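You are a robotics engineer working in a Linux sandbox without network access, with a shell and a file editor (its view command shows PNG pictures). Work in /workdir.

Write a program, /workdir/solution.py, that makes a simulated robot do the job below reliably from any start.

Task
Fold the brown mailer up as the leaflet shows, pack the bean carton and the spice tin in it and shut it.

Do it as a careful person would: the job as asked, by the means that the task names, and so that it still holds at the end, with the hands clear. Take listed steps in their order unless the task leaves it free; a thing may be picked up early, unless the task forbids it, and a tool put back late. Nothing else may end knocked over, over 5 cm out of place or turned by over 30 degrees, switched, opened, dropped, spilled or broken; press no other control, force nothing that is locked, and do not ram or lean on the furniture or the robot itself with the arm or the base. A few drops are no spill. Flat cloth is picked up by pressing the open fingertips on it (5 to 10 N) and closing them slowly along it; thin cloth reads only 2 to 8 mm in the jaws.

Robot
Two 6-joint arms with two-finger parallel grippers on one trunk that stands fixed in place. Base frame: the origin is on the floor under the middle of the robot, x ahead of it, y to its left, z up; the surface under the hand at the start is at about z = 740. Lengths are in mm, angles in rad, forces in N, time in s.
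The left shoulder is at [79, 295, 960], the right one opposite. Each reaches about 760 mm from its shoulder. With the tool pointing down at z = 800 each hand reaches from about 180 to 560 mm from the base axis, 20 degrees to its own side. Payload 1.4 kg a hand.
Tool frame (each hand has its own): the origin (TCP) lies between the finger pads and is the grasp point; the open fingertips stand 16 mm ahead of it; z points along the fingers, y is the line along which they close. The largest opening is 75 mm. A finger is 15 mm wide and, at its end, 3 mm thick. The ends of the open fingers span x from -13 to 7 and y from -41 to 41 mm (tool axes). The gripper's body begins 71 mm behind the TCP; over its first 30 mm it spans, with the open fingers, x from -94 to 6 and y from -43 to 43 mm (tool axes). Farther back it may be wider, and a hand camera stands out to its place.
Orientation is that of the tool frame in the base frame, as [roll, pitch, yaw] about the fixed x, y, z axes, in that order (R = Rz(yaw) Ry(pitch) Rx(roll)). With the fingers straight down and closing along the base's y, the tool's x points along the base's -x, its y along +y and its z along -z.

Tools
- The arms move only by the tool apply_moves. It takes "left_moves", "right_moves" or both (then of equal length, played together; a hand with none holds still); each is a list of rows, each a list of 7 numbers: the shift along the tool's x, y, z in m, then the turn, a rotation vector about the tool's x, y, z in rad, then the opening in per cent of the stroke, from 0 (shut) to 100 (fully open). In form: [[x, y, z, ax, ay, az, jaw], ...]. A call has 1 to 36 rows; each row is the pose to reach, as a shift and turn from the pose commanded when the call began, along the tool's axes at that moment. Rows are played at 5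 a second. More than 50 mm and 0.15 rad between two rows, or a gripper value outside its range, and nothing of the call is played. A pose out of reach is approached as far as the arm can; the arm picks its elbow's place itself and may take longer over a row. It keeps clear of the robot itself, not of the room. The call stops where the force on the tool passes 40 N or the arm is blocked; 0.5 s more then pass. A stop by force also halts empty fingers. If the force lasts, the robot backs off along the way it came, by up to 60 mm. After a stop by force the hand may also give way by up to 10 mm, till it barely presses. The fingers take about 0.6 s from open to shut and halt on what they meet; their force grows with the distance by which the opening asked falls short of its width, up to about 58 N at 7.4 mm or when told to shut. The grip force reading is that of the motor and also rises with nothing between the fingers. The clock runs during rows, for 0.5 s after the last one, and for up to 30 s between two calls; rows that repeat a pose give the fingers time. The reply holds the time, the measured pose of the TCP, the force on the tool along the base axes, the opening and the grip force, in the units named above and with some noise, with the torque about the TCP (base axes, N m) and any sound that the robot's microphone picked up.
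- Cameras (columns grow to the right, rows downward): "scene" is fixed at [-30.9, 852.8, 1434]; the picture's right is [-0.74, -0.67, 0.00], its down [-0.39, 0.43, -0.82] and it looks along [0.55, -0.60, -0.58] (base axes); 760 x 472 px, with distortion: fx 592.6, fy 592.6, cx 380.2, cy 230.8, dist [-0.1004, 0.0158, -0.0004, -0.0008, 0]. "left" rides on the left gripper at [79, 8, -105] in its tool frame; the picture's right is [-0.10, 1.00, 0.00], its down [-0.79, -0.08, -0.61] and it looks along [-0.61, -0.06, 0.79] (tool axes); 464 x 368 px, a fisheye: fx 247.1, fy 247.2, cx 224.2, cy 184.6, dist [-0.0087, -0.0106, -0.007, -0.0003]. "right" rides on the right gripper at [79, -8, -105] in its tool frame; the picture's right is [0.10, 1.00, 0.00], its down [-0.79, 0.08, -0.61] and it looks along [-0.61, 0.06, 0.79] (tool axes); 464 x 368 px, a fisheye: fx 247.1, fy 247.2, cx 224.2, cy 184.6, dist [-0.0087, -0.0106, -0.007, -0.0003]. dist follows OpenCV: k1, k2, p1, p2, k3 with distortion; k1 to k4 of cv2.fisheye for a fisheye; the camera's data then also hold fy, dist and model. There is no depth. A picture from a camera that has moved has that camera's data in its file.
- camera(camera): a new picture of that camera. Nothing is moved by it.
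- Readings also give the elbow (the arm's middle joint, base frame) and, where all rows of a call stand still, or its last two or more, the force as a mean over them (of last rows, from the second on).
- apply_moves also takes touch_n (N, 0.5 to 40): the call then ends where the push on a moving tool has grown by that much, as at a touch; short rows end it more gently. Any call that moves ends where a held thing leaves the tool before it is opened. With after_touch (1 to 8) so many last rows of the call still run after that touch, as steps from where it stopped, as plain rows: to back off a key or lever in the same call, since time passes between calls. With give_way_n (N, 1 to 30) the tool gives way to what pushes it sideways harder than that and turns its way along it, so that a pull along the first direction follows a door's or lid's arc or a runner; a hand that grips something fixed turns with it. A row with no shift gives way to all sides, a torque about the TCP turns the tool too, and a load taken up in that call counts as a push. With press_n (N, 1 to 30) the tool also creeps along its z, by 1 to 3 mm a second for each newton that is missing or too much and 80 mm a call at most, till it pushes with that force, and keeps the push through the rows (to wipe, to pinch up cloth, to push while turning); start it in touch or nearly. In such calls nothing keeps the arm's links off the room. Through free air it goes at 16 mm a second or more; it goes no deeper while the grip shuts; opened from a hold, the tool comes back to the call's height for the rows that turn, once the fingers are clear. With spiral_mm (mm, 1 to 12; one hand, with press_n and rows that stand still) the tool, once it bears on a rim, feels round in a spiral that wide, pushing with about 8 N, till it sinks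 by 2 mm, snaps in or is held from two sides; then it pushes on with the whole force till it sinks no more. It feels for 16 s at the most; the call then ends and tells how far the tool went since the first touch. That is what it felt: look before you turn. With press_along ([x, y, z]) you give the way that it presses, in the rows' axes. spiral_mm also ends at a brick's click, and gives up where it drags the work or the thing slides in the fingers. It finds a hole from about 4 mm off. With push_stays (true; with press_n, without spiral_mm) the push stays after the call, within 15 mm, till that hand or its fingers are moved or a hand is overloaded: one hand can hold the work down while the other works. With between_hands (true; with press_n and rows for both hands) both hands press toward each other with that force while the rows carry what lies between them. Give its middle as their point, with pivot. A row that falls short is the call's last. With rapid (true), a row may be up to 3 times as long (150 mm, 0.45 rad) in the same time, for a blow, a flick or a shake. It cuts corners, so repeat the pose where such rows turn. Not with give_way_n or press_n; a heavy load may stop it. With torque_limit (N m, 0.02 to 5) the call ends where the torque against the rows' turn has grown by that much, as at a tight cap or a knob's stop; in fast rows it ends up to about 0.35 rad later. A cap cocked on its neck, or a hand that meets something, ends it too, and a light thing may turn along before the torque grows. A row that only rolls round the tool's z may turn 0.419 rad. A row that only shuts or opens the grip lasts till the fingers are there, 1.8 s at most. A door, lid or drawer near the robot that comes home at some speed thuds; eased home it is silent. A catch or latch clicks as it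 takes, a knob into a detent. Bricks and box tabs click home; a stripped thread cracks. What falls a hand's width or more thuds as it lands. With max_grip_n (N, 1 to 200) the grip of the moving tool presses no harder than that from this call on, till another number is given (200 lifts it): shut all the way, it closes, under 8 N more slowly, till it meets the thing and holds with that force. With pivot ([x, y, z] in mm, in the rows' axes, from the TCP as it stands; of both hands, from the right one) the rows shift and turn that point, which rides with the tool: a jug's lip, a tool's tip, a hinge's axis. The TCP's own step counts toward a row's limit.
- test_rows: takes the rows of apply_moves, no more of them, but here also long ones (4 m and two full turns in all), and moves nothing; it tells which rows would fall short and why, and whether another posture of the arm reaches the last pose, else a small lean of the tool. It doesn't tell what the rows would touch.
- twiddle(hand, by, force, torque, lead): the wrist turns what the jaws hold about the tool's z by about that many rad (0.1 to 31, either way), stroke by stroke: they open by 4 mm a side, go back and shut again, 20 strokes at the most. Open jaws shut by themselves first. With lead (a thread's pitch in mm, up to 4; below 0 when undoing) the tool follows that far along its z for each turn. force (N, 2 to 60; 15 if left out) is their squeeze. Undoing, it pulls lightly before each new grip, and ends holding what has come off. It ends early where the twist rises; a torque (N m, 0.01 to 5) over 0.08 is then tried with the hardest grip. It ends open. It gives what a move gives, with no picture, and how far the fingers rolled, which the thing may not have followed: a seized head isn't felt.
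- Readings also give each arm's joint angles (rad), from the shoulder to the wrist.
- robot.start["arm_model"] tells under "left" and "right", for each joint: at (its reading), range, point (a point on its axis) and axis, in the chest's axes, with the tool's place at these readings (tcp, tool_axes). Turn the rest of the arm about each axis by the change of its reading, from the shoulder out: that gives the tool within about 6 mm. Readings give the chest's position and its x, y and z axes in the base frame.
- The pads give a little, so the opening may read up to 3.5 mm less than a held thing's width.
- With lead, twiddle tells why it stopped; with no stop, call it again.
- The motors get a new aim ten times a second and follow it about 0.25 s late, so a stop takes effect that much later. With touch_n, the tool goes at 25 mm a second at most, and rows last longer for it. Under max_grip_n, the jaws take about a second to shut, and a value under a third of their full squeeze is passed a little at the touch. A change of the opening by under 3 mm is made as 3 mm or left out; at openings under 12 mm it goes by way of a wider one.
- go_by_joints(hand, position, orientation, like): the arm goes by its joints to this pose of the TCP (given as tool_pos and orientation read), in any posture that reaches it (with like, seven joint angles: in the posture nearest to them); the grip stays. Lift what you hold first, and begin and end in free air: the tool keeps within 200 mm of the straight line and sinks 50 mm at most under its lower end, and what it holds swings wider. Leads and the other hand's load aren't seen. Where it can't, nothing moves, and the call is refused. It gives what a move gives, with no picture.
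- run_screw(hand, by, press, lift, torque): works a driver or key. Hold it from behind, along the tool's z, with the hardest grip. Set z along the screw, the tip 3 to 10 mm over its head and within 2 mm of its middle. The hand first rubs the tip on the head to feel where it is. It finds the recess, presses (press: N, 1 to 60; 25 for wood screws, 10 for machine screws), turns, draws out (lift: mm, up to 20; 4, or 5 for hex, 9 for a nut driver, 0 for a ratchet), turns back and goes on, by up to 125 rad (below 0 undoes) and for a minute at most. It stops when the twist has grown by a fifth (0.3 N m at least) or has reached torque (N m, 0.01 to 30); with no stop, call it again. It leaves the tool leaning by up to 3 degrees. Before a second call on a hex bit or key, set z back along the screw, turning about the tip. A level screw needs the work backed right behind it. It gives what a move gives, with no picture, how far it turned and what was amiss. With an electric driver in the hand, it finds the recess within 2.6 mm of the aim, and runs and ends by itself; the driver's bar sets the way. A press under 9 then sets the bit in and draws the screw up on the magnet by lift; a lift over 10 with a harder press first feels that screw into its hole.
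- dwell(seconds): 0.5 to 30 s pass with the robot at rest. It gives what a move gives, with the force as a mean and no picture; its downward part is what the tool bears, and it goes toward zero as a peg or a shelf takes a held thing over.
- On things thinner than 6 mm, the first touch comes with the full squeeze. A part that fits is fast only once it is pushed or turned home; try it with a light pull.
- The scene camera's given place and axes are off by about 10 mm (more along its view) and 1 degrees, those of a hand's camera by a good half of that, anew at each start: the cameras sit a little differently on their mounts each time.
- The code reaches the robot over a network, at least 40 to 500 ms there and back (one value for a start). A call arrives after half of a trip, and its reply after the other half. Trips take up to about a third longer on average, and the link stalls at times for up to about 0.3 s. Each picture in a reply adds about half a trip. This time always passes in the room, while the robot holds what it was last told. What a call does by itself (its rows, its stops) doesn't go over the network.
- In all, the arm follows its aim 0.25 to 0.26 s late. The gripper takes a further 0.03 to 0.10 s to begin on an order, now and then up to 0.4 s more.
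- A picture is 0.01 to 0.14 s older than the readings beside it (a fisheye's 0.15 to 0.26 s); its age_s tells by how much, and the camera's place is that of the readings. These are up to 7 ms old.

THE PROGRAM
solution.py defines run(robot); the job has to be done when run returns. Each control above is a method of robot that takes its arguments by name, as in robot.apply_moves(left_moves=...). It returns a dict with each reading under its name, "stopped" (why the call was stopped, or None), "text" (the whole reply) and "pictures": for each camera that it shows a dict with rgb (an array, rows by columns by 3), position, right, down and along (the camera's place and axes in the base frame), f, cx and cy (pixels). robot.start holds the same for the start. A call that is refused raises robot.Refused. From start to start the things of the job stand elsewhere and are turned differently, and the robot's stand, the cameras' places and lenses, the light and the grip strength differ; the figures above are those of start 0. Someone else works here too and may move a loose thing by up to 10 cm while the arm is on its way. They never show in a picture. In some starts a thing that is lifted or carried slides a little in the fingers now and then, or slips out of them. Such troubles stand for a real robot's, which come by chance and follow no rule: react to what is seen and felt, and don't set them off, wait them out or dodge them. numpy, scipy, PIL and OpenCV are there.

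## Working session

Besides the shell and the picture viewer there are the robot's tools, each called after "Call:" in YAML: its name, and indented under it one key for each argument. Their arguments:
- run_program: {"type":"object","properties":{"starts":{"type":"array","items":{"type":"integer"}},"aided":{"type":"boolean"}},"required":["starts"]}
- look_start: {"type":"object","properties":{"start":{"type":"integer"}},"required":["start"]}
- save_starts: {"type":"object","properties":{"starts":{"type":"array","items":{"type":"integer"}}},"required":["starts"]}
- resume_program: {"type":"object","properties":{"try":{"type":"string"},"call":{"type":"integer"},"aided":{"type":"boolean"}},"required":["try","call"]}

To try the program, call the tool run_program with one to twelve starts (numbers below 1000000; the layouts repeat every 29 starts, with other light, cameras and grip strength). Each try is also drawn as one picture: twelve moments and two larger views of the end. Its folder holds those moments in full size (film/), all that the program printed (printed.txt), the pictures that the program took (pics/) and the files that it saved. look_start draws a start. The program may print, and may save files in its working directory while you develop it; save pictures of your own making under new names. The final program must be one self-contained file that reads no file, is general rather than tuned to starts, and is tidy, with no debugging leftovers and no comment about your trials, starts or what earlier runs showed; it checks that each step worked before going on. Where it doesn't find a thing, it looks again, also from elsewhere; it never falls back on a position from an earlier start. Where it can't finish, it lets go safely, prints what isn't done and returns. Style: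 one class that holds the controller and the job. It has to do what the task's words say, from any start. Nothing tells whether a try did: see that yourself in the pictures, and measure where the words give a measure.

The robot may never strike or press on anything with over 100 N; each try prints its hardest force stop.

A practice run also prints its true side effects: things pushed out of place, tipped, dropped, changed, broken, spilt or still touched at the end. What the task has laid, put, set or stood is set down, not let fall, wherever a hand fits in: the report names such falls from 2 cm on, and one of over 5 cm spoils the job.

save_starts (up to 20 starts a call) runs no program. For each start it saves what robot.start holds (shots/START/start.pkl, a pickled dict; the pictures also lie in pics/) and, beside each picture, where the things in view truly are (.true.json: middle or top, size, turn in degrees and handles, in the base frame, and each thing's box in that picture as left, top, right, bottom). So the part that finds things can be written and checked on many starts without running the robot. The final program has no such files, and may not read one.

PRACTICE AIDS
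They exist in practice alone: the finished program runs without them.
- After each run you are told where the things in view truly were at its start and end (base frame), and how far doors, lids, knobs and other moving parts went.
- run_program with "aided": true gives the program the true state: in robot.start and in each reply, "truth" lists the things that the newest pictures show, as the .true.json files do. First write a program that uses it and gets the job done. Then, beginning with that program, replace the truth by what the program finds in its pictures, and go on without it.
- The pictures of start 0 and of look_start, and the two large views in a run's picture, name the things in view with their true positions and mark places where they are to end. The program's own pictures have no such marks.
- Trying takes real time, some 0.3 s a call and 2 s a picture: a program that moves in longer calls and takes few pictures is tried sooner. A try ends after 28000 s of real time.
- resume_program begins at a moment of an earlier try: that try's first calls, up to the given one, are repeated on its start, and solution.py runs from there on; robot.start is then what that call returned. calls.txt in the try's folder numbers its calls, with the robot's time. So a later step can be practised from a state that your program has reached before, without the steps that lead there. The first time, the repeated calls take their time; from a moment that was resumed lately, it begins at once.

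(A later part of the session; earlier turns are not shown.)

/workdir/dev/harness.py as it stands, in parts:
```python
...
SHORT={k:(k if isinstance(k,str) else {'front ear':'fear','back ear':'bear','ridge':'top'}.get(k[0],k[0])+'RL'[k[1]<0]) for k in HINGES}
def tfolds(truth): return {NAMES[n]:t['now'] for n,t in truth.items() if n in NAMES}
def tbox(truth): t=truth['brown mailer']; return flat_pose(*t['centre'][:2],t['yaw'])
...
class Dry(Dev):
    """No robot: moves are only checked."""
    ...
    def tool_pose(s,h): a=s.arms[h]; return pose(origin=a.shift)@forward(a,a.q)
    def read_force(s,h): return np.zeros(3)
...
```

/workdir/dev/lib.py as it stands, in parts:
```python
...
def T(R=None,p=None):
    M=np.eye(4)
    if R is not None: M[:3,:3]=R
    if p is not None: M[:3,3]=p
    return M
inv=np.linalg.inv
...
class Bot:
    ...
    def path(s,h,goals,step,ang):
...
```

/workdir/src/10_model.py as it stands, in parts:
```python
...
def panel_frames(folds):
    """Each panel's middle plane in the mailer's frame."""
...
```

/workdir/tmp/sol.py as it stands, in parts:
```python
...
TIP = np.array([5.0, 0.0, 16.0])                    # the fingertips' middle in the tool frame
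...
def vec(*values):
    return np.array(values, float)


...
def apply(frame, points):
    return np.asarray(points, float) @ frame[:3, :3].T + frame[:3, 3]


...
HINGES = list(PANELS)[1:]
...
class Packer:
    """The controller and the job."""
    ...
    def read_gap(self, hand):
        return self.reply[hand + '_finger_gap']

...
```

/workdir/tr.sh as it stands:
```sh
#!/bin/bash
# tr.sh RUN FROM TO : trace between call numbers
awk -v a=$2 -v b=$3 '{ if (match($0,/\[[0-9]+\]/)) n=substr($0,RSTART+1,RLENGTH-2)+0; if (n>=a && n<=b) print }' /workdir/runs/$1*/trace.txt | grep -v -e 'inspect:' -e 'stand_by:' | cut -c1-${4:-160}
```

Call:
resume_program:
  try: "128_start12"
  call: 57
  aided: true

```text
start 12: the program ran to its end; ended at 161 s after 22 calls; force stops 0; side effects: none; picture: runs/130_start12/film.png
truly, at the start (base frame, mm): brown mailer middle [376.0, -12.0, 741.0], turned -94.0 degrees; bean carton middle [499.0, 350.0, 751.0], turned -21.0 degrees; brown mailer inside top [380.0, -13.0, 743.0], turned -94.0 degrees; spice tin middle [559.0, -252.0, 749.0], turned -167.0 degrees; brown mailer right inner wall middle [361.0, -223.0, 741.0], turned to 0.0 degrees (shut 90.0, open 0.0); brown mailer right wall top middle [364.0, -187.0, 741.0], turned to 0.0 degrees (shut 90.0, open 0.0); brown mailer right outer wall middle [367.0, -149.0, 741.0], turned to 0.0 degrees (shut 90.0, open 0.0); brown mailer right front ear middle [273.0, -133.0, 741.0], turned to -0.0 degrees (shut 90.0, open 0.0); brown mailer left inner wall middle [391.0, 199.0, 741.0], turned to 0.0 degrees (shut 90.0, open 0.0); brown mailer right back ear middle [461.0, -146.0, 741.0], turned to 0.0 degrees (shut 90.0, open 0.0); brown mailer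 left wall top middle [388.0, 162.0, 741.0], turned to 0.0 degrees (shut 90.0, open 0.0); brown mailer left front ear middle [291.0, 122.0, 741.0], turned to -0.0 degrees (shut 90.0, open 0.0)
truly, at the end (base frame, mm): brown mailer middle [373.0, -18.0, 742.0], turned -97.0 degrees; bean carton middle [499.0, 350.0, 751.0], turned -21.0 degrees; brown mailer inside top [377.0, -18.0, 743.0], turned -97.0 degrees; spice tin middle [559.0, -252.0, 749.0], turned -167.0 degrees; brown mailer back wall middle [468.0, -30.0, 742.0], turned to -0.0 degrees (shut 90.0, open 0.0); brown mailer right outer wall middle [356.0, -154.0, 742.0], turned to 0.0 degrees (shut 90.0, open 0.0); brown mailer right back ear middle [451.0, -156.0, 742.0], turned to 0.0 degrees (shut 90.0, open 0.0); brown mailer front wall middle [279.0, -6.0, 742.0], turned to 0.0 degrees (shut 90.0, open 0.0); brown mailer right wall top middle [351.0, -191.0, 742.0], turned to -0.0 degrees (shut 90.0, open 0.0); brown mailer lid middle [561.0, -42.0, 742.0], turned to -0.0 degrees (shut 90.0, open 0.0); brown mailer left back ear middle [483.0, 97.0, 742.0], turned to 0.1 degrees (shut 90.0, open 0.0); brown mailer right front ear middle [264.0, -133.0, 742.0], turned to 0.0 degrees (shut 90.0, open 0.0); brown mailer left outer wall middle [391.0, 118.0, 742.0], turned to -0.0 degrees (shut 90.0, open 0.0); brown mailer right lid wing middle [547.0, -158.0, 742.0], turned to 0.0 degrees (shut 90.0, open 0.0); brown mailer right inner wall middle [347.0, -228.0, 742.0], turned to 0.0 degrees (shut 90.0, open 0.0); brown mailer left front ear middle [296.0, 120.0, 742.0], turned to 0.0 degrees (shut 90.0, open 0.0)
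truly, parts that move: brown mailer right inner wall turns from 90 (shut) to 0 (open) degrees: 0 at the start, 0 to 0 on the way, 0 at the end; brown mailer right wall top turns from 90 (shut) to 0 (open) degrees: 0 at the start, 0 to 0 on the way, -0 at the end; brown mailer right outer wall turns from 90 (shut) to 0 (open) degrees: 0 at the start, 0 to 0 on the way, 0 at the end; brown mailer right front ear turns from 90 (shut) to 0 (open) degrees: -0 at the start, -0 to -0 on the way, 0 at the end; brown mailer left inner wall turns from 90 (shut) to 0 (open) degrees: 0 at the start, 0 to 0 on the way, 0 at the end; brown mailer right back ear turns from 90 (shut) to 0 (open) degrees: 0 at the start, 0 to 0 on the way, 0 at the end; brown mailer left wall top turns from 90 (shut) to 0 (open) degrees: 0 at the start, 0 to 0 on the way, 0 at the end; brown mailer left front ear turns from 90 (shut) to 0 (open) degrees: -0 at the start, -0 to -0 on the way, 0 at the end
8 [1. 0. 0.] 14 moved 60 slip 13.6 [-6. -1.  7.]
8 [0. 1. 0.] 14 moved 54 slip 17.8 [-2. -6. 10.]
16 [-1.  0.  0.] 14 moved 49 slip 10.0 [ 7. -1. 15.]
16 [ 0. -1.  0.] 4 moved 58 slip 10.0 [ 2.  6. 14.]
4 [1. 1. 0.] 14 moved 53 slip 15.2 [-5. -5.  5.]
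8 [-1. -1.  0.] 4 moved 53 slip 11.8 [2. 2. 7.]
[79] end | 373 -18 742 -97 
0:57
```

```bash
cd /workdir; ./tr.sh 128_start12 438 665 150 | grep -v -e 'J4 lim' -e '| $' -e '   land'
```

```text
== 8 lift the left wall [438]
[451] pry:1163 l(193 -8 84.4) F(2 0 -2) | 433 -1 741 -89 innerL=16 topL=41 outerL=14
[452] pry:1165 l(249 -6 88.8) F(-1 3 -1) | innerL=2 topL=16 outerL=0
== 9 roll the left wall in [471]
[477] pin:889 r(-45 -12 1.0) F(-2 -3 24) | 434 -1 741 -89 
[480] roll_side:1278 l(217 -8 0.4) F(1 0 1) | innerL=3 topL=18
[481] roll_side:1279 l(117 -11 85.1) F(1 -2 1) g58.1/0 | 434 0 741 -89 innerL=10 topL=34 fearL=86 outerL=72
[482] roll_side:1280 l(84 -10 68.2) F(0 1 1) g55.5/1 | innerL=15 topL=61 fearL=89 outerL=88
     ! r body-fearR 2@[ 45 -14  2.]
[483] roll_side:1281 l(80 -8 54.0) F(2 -2 4) g47.9/0 | innerL=60 topL=54 fearL=105 outerL=92 bearL=100
[484] roll_side:1282 l(86 -6 26.0) F(1 -5 19) g36.9/8 | innerL=104 topL=44 fearL=92 outerL=91 bearL=93
[485] roll_side:1283 l(89 -3 25.6) F(1 -3 4) g27.0/21 | innerL=114 fearL=90 back=79 bearL=89
[486] roll_side:1285 l(93 -3 25.3) F(-2 -1 5) g21.3/24 | 434 -1 741 -89 innerL=116 topL=48
[487] roll_side:1286 l(95 -3 24.7) F(-1 0 5) g17.5/19 | topL=52 back=80
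  [488] ['stopped in row 5 (left hand): the held thing left the tool; the commanded pose is now the measured one']
[488] roll_side:1287 l(94 20 19.4) F(1 -2 6) g15.6/3 | 441 -2 741 -93 innerL=120
  [489] ['stopped in row 4 (left hand): the held thing left the tool; the commanded pose is now the measured one']
[490] roll_side:1288 l(97 21 19.3) F(0 -4 3) g9.1/5 | topL=59 back=82
[491] roll_side:1290 l(98 23 18.3) F(1 -11 19) g9.5/5 | 442 -3 741 -93 innerL=118 topL=62
     ! l body-topL 3@[-102  11  18.] l body-innerL 3@[-102  11  18.]
[492] roll_side:1290 l(96 27 17.7) F(5 -14 27) g9.9/7 | 443 -4 741 -94 innerL=112 topL=68
     ! l body-outerL 2@[-103  10  13.] l body-fearL 4@[-103  10  13.]
[493] roll_side:1290 l(95 29 15.5) F(5 -16 31) g9.9/8 | 445 -5 741 -95 innerL=105 topL=75
     ! l body-fearL 1@[-104  7  9.] l body-outerL 1@[-104  7  11.]
  [494] ['heard: click, click']
[494] roll_side:1290 l(95 30 12.4) F(6 -16 33) g9.9/9 | 446 -5 741 -96 innerL=98 topL=83 front=84 back=84
     ! l body-front 3@[-105  3  5.]
[495] roll_side:1293 l(104 25 18.5) F(-0 -0 -2) g36.1/0 | innerL=96 front=88 back=88
[497] unpin:898 r(-50 -12 19.5) F(0 1 -3) | 445 -6 741 -96 
== 10 lift the right wall [515]
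     ! l body-fearL 3@[-44 -12  2.] l body-outerL 4@[-44 -12  2.] l body-topL 0@[-44 -12  2.] l body-innerL 1@[-44 -12  2.]
== 10 lift the right wall [549]
[556] pin:889 l(-47 -11 -0.2) F(0 -1 22) | 446 -6 741 -96 
[565] pry:1163 r(198 -11 88.3) F(2 0 -1) | innerR=14 topR=31 outerR=20
[566] pry:1165 r(253 -10 92.4) F(-0 2 -1) | innerR=-1 topR=10
== 11 roll the right wall in [585]
     ! l body-topL -1@[-42 -12  2.] l body-innerL -1@[-42 -12  2.]
[596] roll_side:1279 r(122 -13 84.8) F(2 -1 2) g57.8/0 | innerR=7 topR=23 outerR=76 fearR=88
[597] roll_side:1280 r(89 -13 68.1) F(-1 0 0) g54.7/0 | innerR=12 topR=60 outerR=88
[598] roll_side:1281 r(87 -12 54.4) F(-0 -1 3) g49.0/0 | topR=100 outerR=90 fearR=90
[599] roll_side:1282 r(94 -11 20.8) F(-1 -1 3) g36.5/1 | innerR=58
[600] roll_side:1283 r(92 -10 23.0) F(-1 -0 0) g22.8/24 | innerR=72 topR=92
[601] roll_side:1285 r(95 -10 23.8) F(-2 1 0) g16.7/20 | innerR=93 topR=77
[602] roll_side:1286 r(96 -9 23.8) F(-1 -0 -0) g16.7/8 | 447 -6 741 -95 
[603] roll_side:1287 r(97 14 15.6) F(0 -3 3) g15.6/8 | 456 -7 741 -91 innerR=102 topR=72
     ! l body-innerL -0@[-42 -12  2.]
  [604] ['stopped in row 3 (right hand): the held thing left the tool; the commanded pose is now the measured one']
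[605] roll_side:1288 r(99 17 16.4) F(0 -5 2) g9.5/8 | 457 -7 741 -90 innerR=107 topR=73
[606] roll_side:1290 r(100 20 14.2) F(-0 -6 8) g9.9/9 | 458 -7 741 -90 innerR=102 topR=78
     ! l body-outerL 0@[-44 -18  2.]
  [607] ['heard: click, click']
[607] roll_side:1290 r(99 22 12.3) F(3 -11 19) g10.3/10 | 459 -7 741 -89 innerR=100 topR=80 back=89
     ! r body-outerR 2@[102  3 13.] r body-topR 1@[102  3 13.] r body-innerR 1@[102  3 13.]
[608] roll_side:1290 r(99 24 11.4) F(3 -14 29) g10.3/12 | 460 -6 741 -89 innerL=98
     ! r body-front -0@[102  0  9.] r body-fearR 0@[102  0  9.] r body-outerR 1@[102  0 11.] r body-topR 2@[102  0  9.] r body-innerR 2@[102  0  9.]
  [609] ['stopped in row 1 (right hand): the force on the tool passed its limit at 40 N (the readings are from after the stop); the commande']
[609] roll_side:1293 r(97 26 14.5) F(4 -5 8) g9.1/54 | 461 -6 741 -89 front=89
SNAG stopped in row 1 (right hand): the force on the tool passed its limit at 40 N (the reading fold_side_wall:1596 roll_side:1293
     ! r body-front 3@[99 -3 15.]
[613] withdraw:838 l(-54 -30 58.4) F(1 3 -1) | 460 -5 741 -89 
== 10 lift the right wall [631]
     ! l body-outerL 3@[-45 -16  2.] l body-topL 1@[-45 -16  2.] l body-innerL 2@[-45 -16  2.]
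[643] pry:1152 r(252 -12 -0.3) F(4 -4 6) | 461 -5 741 -89 
[646] pry:1165 r(254 -12 91.8) F(-0 2 -2) | 461 -6 741 -89 
SNAG again and again: lift the right wall
[665] end | 461 -6 741 -89 innerR=99 topR=81 outerR=90 fearR=90 innerL=98 bearR=90 topL=81 fearL=90 front=89 back=90 outerL=90 bearL=90 lid=-1 tuck=-1
```

```bash
cd /workdir; ./tr.sh 128_start12 515 532 150 | grep -v -e 'J4 lim'; ./tr.sh 128_start7 514 668 150 | grep -v -e 'J4 lim' -e '| $' -e '   land' -e '     !'
```

```text
[515] track | 
== 10 lift the right wall [515]
[516] pin:888 l(-45 -11 49.4) F(-0 1 2) | 
   land left 4.6 [-3.  2. 10.]
[520] pin:889 l(-46 -13 -0.7) F(-1 -3 19) | 
     ! l body-fearL 3@[-44 -12  2.] l body-outerL 4@[-44 -12  2.] l body-topL 0@[-44 -12  2.] l body-innerL 1@[-44 -12  2.]
[521] pin:889 l(-47 -12 -0.2) F(-1 -5 20) | 
[522] pry:1150 r(256 -13 23.4) F(-1 -1 3) | 
   land right 4.1 [-5. -1. 16.]
[527] pry:1152 r(248 -13 -0.4) F(2 -3 4) | 
[528] pry:1154 r(246 -13 -1.0) F(9 -6 16) | 
[529] pry:1163 r(191 -11 89.0) F(1 0 -2) | 
[530] pry:1165 r(253 -10 93.2) F(-0 3 1) | 
[531] unpin:898 l(-43 -10 24.0) F(0 1 -1) | 
== 9 roll the left wall in [514]
[525] roll_side:1279 l(120 -11 87.0) F(1 -0 2) g57.7/0 | outerL=76 topL=27 innerL=7 fearL=87
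[526] roll_side:1280 l(87 -12 70.5) F(-0 2 -0) g55.0/0 | outerL=89 topL=61 innerL=12 fearL=90
[527] roll_side:1281 l(85 -10 56.2) F(1 -2 3) g49.0/0 | bearL=98 outerL=91 innerL=52 fearL=97
[528] roll_side:1282 l(89 -7 23.6) F(-2 -1 4) g35.5/1 | 437 -2 741 -91 bearL=89 outerL=89 topL=52 innerL=100 fearL=89
[529] roll_side:1283 l(95 -5 24.9) F(-0 -1 0) g20.4/16 | 437 -2 742 -91 innerL=114
[530] roll_side:1285 l(98 -5 25.0) F(-2 1 0) g13.3/14 | 437 -2 741 -91 back=81 topL=55 innerL=118
[531] roll_side:1286 l(98 -5 25.6) F(-1 1 -2) g13.5/4 | topL=52 innerL=121
[532] roll_side:1287 l(99 18 17.6) F(-1 -4 5) g13.3/2 | 440 -2 741 -93 topL=55
  [533] ['stopped in row 3 (left hand): the held thing left the tool; the commanded pose is now the measured one']
[534] roll_side:1288 l(99 27 22.4) F(1 -3 1) g10.1/2 | topL=58
[535] roll_side:1290 l(100 27 18.8) F(2 -4 9) g10.1/2 | innerL=119
  [536] ['stopped in row 2 (left hand): the held thing left the tool; the commanded pose is now the measured one']
[537] roll_side:1290 l(100 29 18.4) F(3 -14 25) g10.1/2 | 440 -3 741 -93 back=83 topL=65 innerL=115
[538] roll_side:1290 l(100 30 17.1) F(3 -16 30) g10.1/2 | 441 -3 741 -93 topL=70 innerL=109
[539] roll_side:1290 l(100 32 14.4) F(4 -16 31) g10.3/3 | 442 -3 741 -94 topL=79 innerL=101
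  [540] ['heard: click, click', 'stopped in row 1 (left hand): the held thing left the tool; the commanded pose is now the measured one']
[541] roll_side:1290 l(99 37 12.4) F(2 -15 33) g10.3/4 | 444 -4 741 -95 back=88 topL=92 innerL=89 front=88
== 10 lift the right wall [562]
[566] pin:889 l(-47 -18 -1.5) F(-3 -3 27) | 447 -5 741 -95 
== 10 lift the right wall [595]
[599] pin:889 l(-46 -15 -1.0) F(-3 -4 25) | 448 -6 741 -95 
[608] pry:1163 r(199 -11 87.2) F(2 0 -1) | 448 -5 741 -95 outerR=18 topR=33 innerR=15
[609] pry:1165 r(253 -11 92.2) F(-1 1 -1) | 448 -6 741 -95 topR=11 innerR=-1
== 11 roll the right wall in [628]
[633] pin:889 l(-46 -16 -2.3) F(-2 -3 25) | 449 -6 741 -95 
[637] roll_side:1279 r(123 -13 83.6) F(1 -1 2) g58.2/0 | outerR=76 fearR=88 topR=24 innerR=6
[638] roll_side:1280 r(89 -13 66.4) F(-0 0 0) g55.4/0 | bearR=89 outerR=87 topR=66 innerR=12
[639] roll_side:1281 r(87 -12 52.7) F(1 -2 3) g49.7/1 | outerR=90 fearR=90 topR=100 innerR=14
[640] roll_side:1282 r(94 -13 18.5) F(-2 0 2) g36.1/1 | innerR=59
[641] roll_side:1283 r(93 -12 21.7) F(0 -0 -0) g19.2/17 | topR=78 innerR=90
[642] roll_side:1285 r(100 -11 21.7) F(-3 1 1) g8.8/23 | topR=73 innerR=107
[643] roll_side:1286 r(102 -10 21.1) F(-1 1 -0) g15.0/1 | topR=79 innerR=100
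  [644] ['heard: click, click']
[644] roll_side:1287 r(102 17 15.8) F(-1 -0 0) g15.0/0 | back=89 front=89 topR=83 innerR=97
[645] roll_side:1288 r(101 23 18.4) F(0 -2 1) g10.0/1 | 449 -7 741 -95 
[647] roll_side:1290 r(101 25 13.9) F(1 -10 21) g10.0/0 | 450 -7 741 -94 topR=91 innerR=90
== 13 pack the spice tin [668]
```

```bash
cd /workdir; ./tr.sh 128_start7 746 866 150 | grep -v -e 'J4 lim' -e '| $' -e '   land'; ./tr.sh 128_start7 177 220 150 | grep -v -e 'J4 lim' -e '   land'
```

```text
== 15 stand the lid up [746]
[749] clamp_lid:1432 r(-75 64 136.5) F(-1 1 2) g2.2/50 | 442 -14 742 -91 
[750] bend_lid:1447 r(-78 17 120.3) F(-1 -2 9) g2.2/50 | 440 -16 742 -91 lid=36 back=91
[751] bend_lid:1448 r(-76 56 134.4) F(-0 -1 7) g2.2/50 | 442 -14 741 -91 lid=6 back=90
[752] unclamp_lid:1437 r(-75 55 138.1) F(-0 -1 -2) g2.2/50 | 442 -14 742 -91 
[753] unclamp_lid:1438 r(-75 55 138.7) F(-0 -0 -1) g49.7/0 | 442 -14 741 -91 
== 16 fold the flaps of the lid [772]
[775] clamp_lid:1432 r(-75 54 136.7) F(-1 1 1) g2.2/50 | 440 -14 741 -91 
[776] fold_flap:1405 l(176 73 143.9) F(0 -3 0) | 439 -14 741 -91 
[777] fold_flap:1406 l(136 76 115.0) F(-1 -0 1) | 439 -14 742 -91 
[778] fold_flap:1408 l(131 41 113.0) F(2 -0 -0) | 437 -14 742 -90 wingL=26
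[779] fold_flap:1408 l(124 28 112.5) F(3 4 -2) g7.8/0 | 435 -14 742 -89 wingL=45
[780] fold_flap:1408 l(113 33 113.6) F(2 -2 2) g36.9/0 | 434 -14 742 -89 wingL=65
[781] fold_flap:1408 l(100 42 114.5) F(2 -3 0) g62.4/0 | 434 -14 742 -90 wingL=86
[782] fold_flap:1408 l(81 44 114.9) F(2 -2 1) g62.4/0 | 435 -14 742 -90 wingL=111
[783] fold_flap:1408 l(73 49 115.7) F(2 -0 1) g62.5/1 | 436 -14 742 -91 lid=4 wingL=124
[784] fold_flap:1411 l(68 37 109.8) F(1 3 -1) g35.6/1 | 438 -16 742 -91 wingL=128
[785] fold_flap:1411 l(60 42 111.3) F(2 -4 1) g26.8/1 | wingL=144
[786] fold_flap:1411 l(55 48 111.8) F(2 -4 1) g18.2/0 | 439 -17 741 -91 wingL=160
[787] fold_flaps:1631 l(73 48 125.0) F(1 2 -1) g14.7/0 | 439 -14 742 -91 wingL=154
[788] fold_flaps:1632 l(72 50 124.3) F(2 -1 1) g4.8/50 | 437 -15 741 -91 wingL=172
[790] unclamp_lid:1438 r(-76 55 136.9) F(0 -2 1) g50.4/0 | 438 -16 742 -90 
[791] unclamp_lid:1439 r(-181 51 196.1) F(0 -0 -1) g50.4/0 | 438 -16 742 -89 
[792] fold_flap:1405 r(176 73 145.9) F(-1 0 2) | 438 -16 741 -89 
[793] fold_flap:1406 r(136 77 117.3) F(0 0 1) | 439 -16 742 -89 wingR=3
[794] fold_flap:1408 r(131 42 116.0) F(2 5 -1) | 438 -17 742 -91 wingR=34
[795] fold_flap:1408 r(123 29 114.6) F(2 4 -1) g7.8/0 | 438 -18 742 -91 wingR=53
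[796] fold_flap:1408 r(112 31 115.4) F(2 -1 1) g37.4/0 | 437 -17 742 -91 wingR=74
[797] fold_flap:1408 r(98 41 116.1) F(1 -4 0) g61.8/0 | 437 -17 742 -90 wingR=90
[798] fold_flap:1408 r(81 45 115.6) F(3 0 0) g61.8/0 | 436 -16 742 -90 wingR=109
[799] fold_flap:1408 r(74 49 116.7) F(1 -3 1) g61.8/0 | 436 -17 741 -89 lid=3 wingR=120
[800] fold_flap:1411 r(69 42 113.2) F(3 4 -1) g35.1/1 | 437 -16 741 -89 wingR=128
[801] fold_flap:1411 r(61 46 113.3) F(3 -2 1) g25.6/1 | 437 -15 741 -90 wingR=144
[802] fold_flap:1411 r(56 52 114.2) F(2 -3 1) g15.3/1 | 438 -14 741 -89 wingR=162
[803] leave_flap:1415 r(73 49 114.6) F(-0 -1 -2) g56.6/0 | 438 -16 742 -89 wingR=121
[804] leave_flap:1416 r(123 54 119.0) F(-0 -1 -3) g62.3/0 | 439 -16 742 -89 wingR=86
[808] fold_flap:1408 r(33 29 226.9) F(0 8 1) | 443 -17 742 -92 lid=7 tuck=19
[809] fold_flap:1408 r(34 13 213.9) F(-0 4 4) g7.4/0 | 443 -16 742 -93 lid=9 tuck=42
[810] fold_flap:1408 r(36 9 199.4) F(-1 2 4) g36.7/0 | 440 -17 741 -91 lid=6 tuck=76
[811] fold_flap:1408 r(38 24 184.2) F(2 -5 3) g62.3/0 | 440 -18 741 -89 lid=4 tuck=37
[812] fold_flap:1408 r(33 40 172.9) F(1 -1 1) g62.4/0 | 444 -18 741 -85 lid=2
[813] fold_flap:1408 r(40 45 157.9) F(3 -4 6) g62.1/0 | 442 -20 742 -85 tuck=40
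  [814] ['stopped in row 5 (right hand): the held thing left the tool; the commanded pose is now the measured one']
[814] fold_flap:1411 r(34 44 159.4) F(3 1 6) g39.6/0 | 444 -15 742 -88 lid=4
     ! r body-tuck -1@[ 29 32 157.]
[815] fold_flap:1411 r(33 45 157.8) F(6 -3 7) g36.7/5 | 445 -14 742 -88 
     ! r body-tuck 0@[ 32 33 154.]
[817] leave_flap:1415 r(36 45 161.2) F(1 -2 -0) g56.0/0 | 445 -18 741 -86 tuck=36
[818] leave_flap:1416 r(31 43 222.4) F(-0 -2 -1) g62.0/0 | 446 -18 742 -86 
[821] leave_flap:1415 l(70 51 119.1) F(1 1 1) g56.0/0 | 447 -19 741 -87 wingL=124
[822] leave_flap:1416 l(123 54 121.9) F(-0 1 -2) g62.1/0 | wingL=104
== 12 set the box straight [841]
[844] carry:1233 r(24 -61 42.6) F(0 -1 2) g36.0/0 | 447 -19 742 -87 tilt 1 
     ! r wrist-tuck -8@[ 26 -63 42.]
[845] carry:1234 r(24 -61 40.7) F(0 -1 1) g2.7/20 | 446 -19 741 -87 
     ! r wrist-tuck -6@[ 26 -63 42.]
[846] carry:1241 r(2 -74 42.7) F(3 -3 -1) g2.7/21 | 434 -2 743 -90 tilt 1 
[847] carry:1243 r(25 -62 40.4) F(0 -0 1) g35.8/0 | 434 -1 741 -90 
     ! r wrist-tuck -2@[ 22 -60 41.]
[848] carry:1244 r(25 -61 110.2) F(-0 -0 -2) g35.8/0 | lid=1
     ! r wrist-tuck -3@[ 23 -60 41.]
== 16 fold the flaps of the lid [866]
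[177] track | 
== 1 lift the lid [177]
[178] pin:888 r(3 33 48.7) F(-0 -1 1) | 
[185] pin:889 r(3 35 0.2) F(1 -1 12) | 408 20 741 -2 
[186] pin:889 r(4 34 -1.5) F(-0 -1 19) | 
[187] pry:1150 l(2 319 24.5) F(1 0 1) | 
[194] pry:1152 l(3 313 1.4) F(-3 3 -1) | 
[195] pry:1154 l(4 311 -0.2) F(-1 9 12) | 
[196] pry:1163 l(-2 236 145.4) F(3 2 -0) | lid=4
[197] pry:1165 l(1 320 158.3) F(-3 -0 1) | 
[198] unpin:898 r(2 39 27.7) F(-0 1 -2) | 
[216] track | 
== 1 lift the lid [216]
[217] pin:888 r(3 34 48.3) F(0 -0 2) | 
```

```bash
cd /workdir; for r in 128_start7 128_start4 128_start12 126_start7 126_start4 126_start12 126_start5; do echo $r $(stat -c %y runs/$r/sol.py | cut -c12-19) $(stat -c %y runs/$r/states.pkl | cut -c12-19) $(stat -c %y runs/$r/film.png | cut -c12-19) $(ls runs/$r/pics | wc -l); done; du -sh runs; df -h /workdir | tail -1; ./tr.sh 128_start12 549 566 150 | grep -v -e 'J4 lim'
```

```text
128_start7 12:33:14 13:22:58 00:00:00 238
128_start4 12:33:15 12:40:11 00:00:00 92
128_start12 12:33:14 13:03:10 00:00:00 166
126_start7 12:10:55 12:23:54 00:00:00 86
126_start4 12:10:56 12:18:29 00:00:00 84
126_start12 12:10:55 12:19:31 00:00:00 94
126_start5 12:10:55 12:17:51 00:00:00 84
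2.1G	runs
/dev/vda        252G  4.6G   77G   6% /
[549] track | 
== 10 lift the right wall [549]
[550] pin:888 l(-45 -8 48.1) F(0 1 1) | 
   land left 5.1 [-3.  2. 10.]
[556] pin:889 l(-47 -11 -0.2) F(0 -1 22) | 446 -6 741 -96 
[557] pin:889 l(-46 -9 1.2) F(-1 -3 16) | 
[558] pry:1150 r(257 -13 23.4) F(-0 0 1) | 
   land right 4.0 [-4.  0. 10.]
[563] pry:1152 r(244 -13 0.0) F(1 -2 1) | 
[564] pry:1154 r(241 -13 -0.7) F(8 -4 7) | 
[565] pry:1163 r(198 -11 88.3) F(2 0 -1) | innerR=14 topR=31 outerR=20
[566] pry:1165 r(253 -10 92.4) F(-0 2 -1) | innerR=-1 topR=10
```

```bash
cd /workdir; cat > dev/rel.py <<'EOF'
"""rel.py RUN FROM TO HAND PANEL : both fingertips in the true frame of a panel"""
import sys; sys.path.insert(0,'/workdir/dev')
from harness import *
run,a,b,h,pn=sys.argv[1:6]; pn={v:k for k,v in SHORT.items()}.get(pn,pn)
st=pickle.load(open(glob.glob('/workdir/runs/%s*/states.pkl'%run)[0],'rb'))
for n in range(int(a),int(b)+1):
    if n not in st: continue
    s=Dry.__new__(Dry); s.__dict__.update(pickle.loads(st[n])); f={**dict.fromkeys(HINGES,0),**tfolds(s.truth)}
    G=inv(s.toff@tbox(s.truth)@panel_frames(f)[pn])@Packer.tool_pose(s,h); g=Packer.read_gap(s,h)
    print(n,'lid %.0f'%f['lid'],SHORT.get(pn),'%.0f'%f.get(pn,0),apply(G,TIP+vec(0,g/2,0)),apply(G,TIP-vec(0,g/2,0)),'z',(G[:3,2]*10).round(),'F',G[:3,:3]@Packer.tool_pose(s,h)[:3,:3].T@Packer.read_force(s,h))
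EOF
cd tmp; python3 ../dev/rel.py 128_start7 806 813 right tuck; python3 ../dev/rel.py 128_start7 900 907 right tuck; grep -n "fold_flap" ../runs/124_start13/trace.txt | tail -12 | cut -c1-120; python3 ../dev/rel.py 124_start13 518 528 right tuck
```

```text
806 lid 3 tuck -1 [ 65. 326. -13.] [ 65. 326. -13.] z [-7. -7. -2.] F [ 1. -0.  3.]
807 lid 3 tuck -0 [ 33. 289. -18.] [ 33. 289. -18.] z [-7. -7. -1.] F [-0.  0. -0.]
808 lid 7 tuck 19 [ 30. 292.  -2.] [ 30. 292.  -2.] z [-7. -7.  2.] F [-0. -3. -7.]
809 lid 9 tuck 42 [ 32. 290.  -1.] [ 31. 285.  -7.] z [-7. -5.  5.] F [-0. -1. -6.]
810 lid 6 tuck 76 [ 33. 305.  -2.] [ 33. 269. -10.] z [-7. -2.  7.] F [-1. -1. -4.]
811 lid 4 tuck 37 [ 33. 283.  48.] [ 35. 245.  -1.] z [-7. -6.  4.] F [2. 5. 2.]
812 lid 2 tuck 37 [ 30. 268.  54.] [ 35. 234.   2.] z [-7. -6.  3.] F [ 1.  2. -0.]
813 lid 2 tuck 40 [ 35. 255.  58.] [ 42. 219.   8.] z [-7. -6.  4.] F [ 2.  7. -1.]
900 lid -0 tuck 28 [ 74. 313. -47.] [ 74. 313. -47.] z [-7. -7.  2.] F [1. 0. 6.]
901 lid -0 tuck 28 [ 42. 278. -36.] [ 42. 278. -36.] z [-7. -7.  2.] F [-0.  1. -1.]
902 lid 2 tuck 46 [ 41. 302.  -4.] [ 41. 302.  -4.] z [-7. -5.  5.] F [-1. -3. -4.]
903 lid 4 tuck 59 [ 43. 313.   3.] [ 43. 306.  -1.] z [-7. -4.  6.] F [-1. -1. -5.]
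904 lid 3 tuck 55 [ 43. 314.  21.] [ 44. 283.  -1.] z [-7. -4.  6.] F [ 1.  3. -1.]
905 lid 1 tuck 38 [ 44. 286.  47.] [ 47. 248.  -3.] z [-7. -6.  4.] F [1. 2. 2.]
906 lid -1 tuck 37 [ 47. 263.  55.] [ 52. 230.   3.] z [-7. -7.  3.] F [ 1.  2. -0.]
907 lid -2 tuck 37 [ 46. 246.  50.] [ 51. 215.  -3.] z [-7. -7.  3.] F [1. 2. 2.]
43:[514] fold_flap:1359 r(54 53 117.2) F(2 -4 1) g15.5/0 | 429 2 742 -87 wingR=163
47:[518] fold_flap:1353 r(66 65 269.2) F(1 -4 -1) | 
48:[519] fold_flap:1354 r(32 69 234.0) F(0 -0 1) | 
49:[520] fold_flap:1356 r(33 27 228.3) F(-0 7 2) | 432 -1 742 -89 tuck=19 lid=8
50:[521] fold_flap:1356 r(34 12 215.8) F(-0 4 2) g7.8/0 | 431 -1 742 -90 tuck=43
51:[522] fold_flap:1356 r(34 12 202.9) F(0 -2 2) g37.5/0 | 428 -1 741 -89 tuck=71
52:[523] fold_flap:1356 r(35 19 185.2) F(1 -5 2) g62.6/1 | 426 -2 741 -87 tuck=92 lid=5
53:[524] fold_flap:1356 r(35 33 169.0) F(-1 -2 4) g62.6/1 | 427 -3 741 -86 tuck=111
54:[525] fold_flap:1356 r(35 40 160.4) F(0 -4 3) g62.6/1 | tuck=123
55:[526] fold_flap:1359 r(30 36 158.1) F(1 3 3) g38.4/1 | 429 -2 742 -86 tuck=132
56:[527] fold_flap:1359 r(29 38 156.3) F(2 -3 3) g34.7/1 | 429 -2 741 -86 tuck=137
57:[528] fold_flap:1359 r(29 40 154.0) F(2 -4 3) g31.9/1 | tuck=141
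518 lid 4 tuck -1 [ 70. 329. -17.] [ 70. 329. -17.] z [-7. -7. -2.] F [ 1. -1.  4.]
519 lid 4 tuck -1 [ 37. 293. -22.] [ 37. 293. -22.] z [-7. -7. -2.] F [ 0.  1. -0.]
520 lid 8 tuck 19 [ 34. 293.  -3.] [ 34. 293.  -3.] z [-7. -7.  2.] F [-0. -1. -7.]
521 lid 9 tuck 43 [ 35. 291.  -2.] [ 35. 286.  -8.] z [-7. -5.  5.] F [-0. -1. -4.]
522 lid 7 tuck 71 [ 35. 298.  -3.] [ 35. 262. -15.] z [-7. -2.  7.] F [ 0.  2. -2.]
523 lid 5 tuck 92 [ 35. 307.  -2.] [ 37. 245.   3.] z [-7.  0.  7.] F [ 1.  4. -3.]
524 lid 4 tuck 111 [ 35. 300.  -0.] [ 38. 242.  23.] z [-7.  2.  7.] F [-1.  0. -5.]
525 lid 4 tuck 123 [ 35. 300.   0.] [ 38. 247.  34.] z [-7.  4.  6.] F [ 0.  1. -4.]
526 lid 4 tuck 132 [ 31. 295.  -2.] [ 33. 267.  24.] z [-7.  4.  6.] F [ 1. -4. -0.]
527 lid 4 tuck 137 [ 30. 294.  -1.] [ 32. 270.  24.] z [-7.  5.  5.] F [ 2. -0. -5.]
528 lid 4 tuck 141 [ 30. 294.  -1.] [ 32. 273.  24.] z [-7.  5.  5.] F [ 2.  0. -5.]
```

```bash
cd /workdir; ./tr.sh 128_start12 265 438 140 | grep -v -e 'J4 lim' -e '| $' -e '   land' | grep -e 'back=' -e 'front=' -e '==' -e '!'; ./tr.sh 128_start7 302 476 140 | grep -e 'back=' -e 'front=' -e '==' | sed -e 's/ r(.*|/ /' -e 's/ l(.*|/ /' -e 's/[a-zA-Z]*[LR]=[-0-9]*//g' | tr '\n' ' '
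```

```text
== 3 raise the back wall [265]
[279] raise_wall:1198 r(1 98 44.2) F(-0 2 -3) | 417 -55 742 -178 back=53
[280] raise_wall:1198 r(-1 74 57.1) F(-0 4 -3) | 418 -56 742 -178 tilt 1 back=79
[281] raise_wall:1198 r(1 44 53.9) F(2 5 3) | 418 -56 741 -178 back=110 lid=13
[282] raise_wall:1198 r(1 23 37.5) F(-0 6 13) | outerR=0 bearR=-5 back=138 outerL=0 bearL=-5 lid=-29 tuck=-1
[283] fold_back_wall:1553 l(2 -92 12.7) F(-2 1 -0) | 418 -54 741 -178 front=14 lid=-7
[284] crease_wall:1208 r(3 15 34.4) F(-3 2 10) | 417 -49 741 -179 bearR=-10 back=141 bearL=-10 lid=-11
[285] crease_wall:1208 r(3 12 31.5) F(-1 7 15) | 417 -48 741 -179 bearR=-16 back=144 bearL=-16 lid=-16
[286] crease_wall:1208 r(4 9 28.7) F(-0 8 19) | 417 -47 741 -179 bearR=-22 front=16 back=147 bearL=-22 lid=-20
[287] crease_wall:1208 r(4 9 27.3) F(-1 8 22) | bearR=-29 back=149 bearL=-29 lid=-24
[288] crease_wall:1211 r(5 28 29.1) F(-1 -0 3) | bearR=-12 back=135 bearL=-12 lid=-2
[289] fold_back_wall:1555 l(4 -45 0.3) F(3 -8 20) | 417 -46 741 -179 front=18 back=132 lid=-20
[290] release_wall:1214 r(0 107 57.6) F(-0 0 1) | 418 -47 741 -179 back=86 lid=-2
== 4 raise the front wall [309]
     ! r body-lid 3@[53 23 2.]
[318] raise_wall:1198 l(27 -104 33.9) F(-3 -1 -4) | front=39
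[319] raise_wall:1198 l(27 -81 52.5) F(-1 -5 -3) | 418 -48 742 -180 front=67
[320] raise_wall:1198 l(30 -45 57.4) F(3 -4 1) | 418 -48 741 -180 front=103
[321] raise_wall:1198 l(31 -15 40.8) F(3 -4 6) | fearR=-3 fearL=-3 front=136
[322] crease_wall:1208 l(31 -12 36.4) F(1 -5 9) | fearR=-13 fearL=-13 front=142
[323] crease_wall:1208 l(31 -10 32.7) F(0 -7 10) | fearR=-23 fearL=-23 front=145
[324] crease_wall:1208 l(32 -7 28.3) F(0 -7 12) | fearR=-37 fearL=-37 front=150
[325] crease_wall:1211 l(30 -15 40.3) F(-2 2 0) | fearR=-18 fearL=-18 front=139
[326] release_wall:1214 l(28 -108 54.8) F(-2 -1 -2) | front=86
     ! r near-robot 164@[ 31  5 406.]
== 5 turn the mailer [345]
[349] carry:1234 r(25 -65 39.4) F(1 1 1) g2.7/23 | front=89
[350] carry:1241 r(48 -23 40.2) F(2 2 0) g2.7/24 | 430 1 742 -89 back=75
[351] carry:1243 r(26 -68 36.4) F(1 -2 1) g35.7/0 | 430 1 741 -89 front=86
== 6 fold the right ears in [370]
[379] fold_ear:1255 r(131 116 13.6) F(3 0 1) | 432 1 741 -89 bearR=-18 back=76
[384] fold_ear:1256 r(63 -39 12.8) F(2 3 -2) | fearR=151 front=82
== 7 fold the left ears in [404]
     ! r body-fearR 3@[ 44 -11  2.]
== 8 lift the left wall [438]
== 3 raise the back wall [302] [314] raise_wall:1198  414 30 742 -1 back=51 [315] raise_wall:1198  414 30 741 -1 back=79 [316] raise_wall:1198  lid=16 back=108 [317] raise_wall:1198  lid=-29 tuck=-1 back=138    [318] fold_back_wall:1553  414 29 741 -1 lid=-7 back=139   front=14 [319] crease_wall:1208  414 28 741 -1 lid=-12 back=142   [320] crease_wall:1208  414 24 741 -1 lid=-16 back=145   [321] crease_wall:1208  414 22 741 -1 lid=-21 back=147   [322] crease_wall:1208  lid=-24 back=150   [323] crease_wall:1211  lid=-4 back=136   [324] fold_back_wall:1555  414 21 741 -1 lid=-19 back=132 front=17 [325] release_wall:1214  lid=-2 back=86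 == 4 raise the front wall [344] [354] raise_wall:1198  front=36 [355] raise_wall:1198  front=65 [356] raise_wall:1198  front=101 [357] raise_wall:1198  front=135 [358] crease_wall:1208   front=140  [359] crease_wall:1208   front=145  [360] crease_wall:1208   front=149  [361] crease_wall:1208  414 24 741 -1  front=156  [362] crease_wall:1211   front=138  [363] release_wall:1214  front=89 == 5 turn the mailer [382] [387] carry:1241  433 2 745 -90 tilt 2 back=84 == 6 fold the right ears in [407] [418] fold_ear:1256  back=79  [422] fold_ear:1256  434 2 741 -90 front=84  == 7 fold the left ears in [442] [456] fold_ear:1256  436 -2 741 -91  front=82 == 8 lift the left wall [476] 
```

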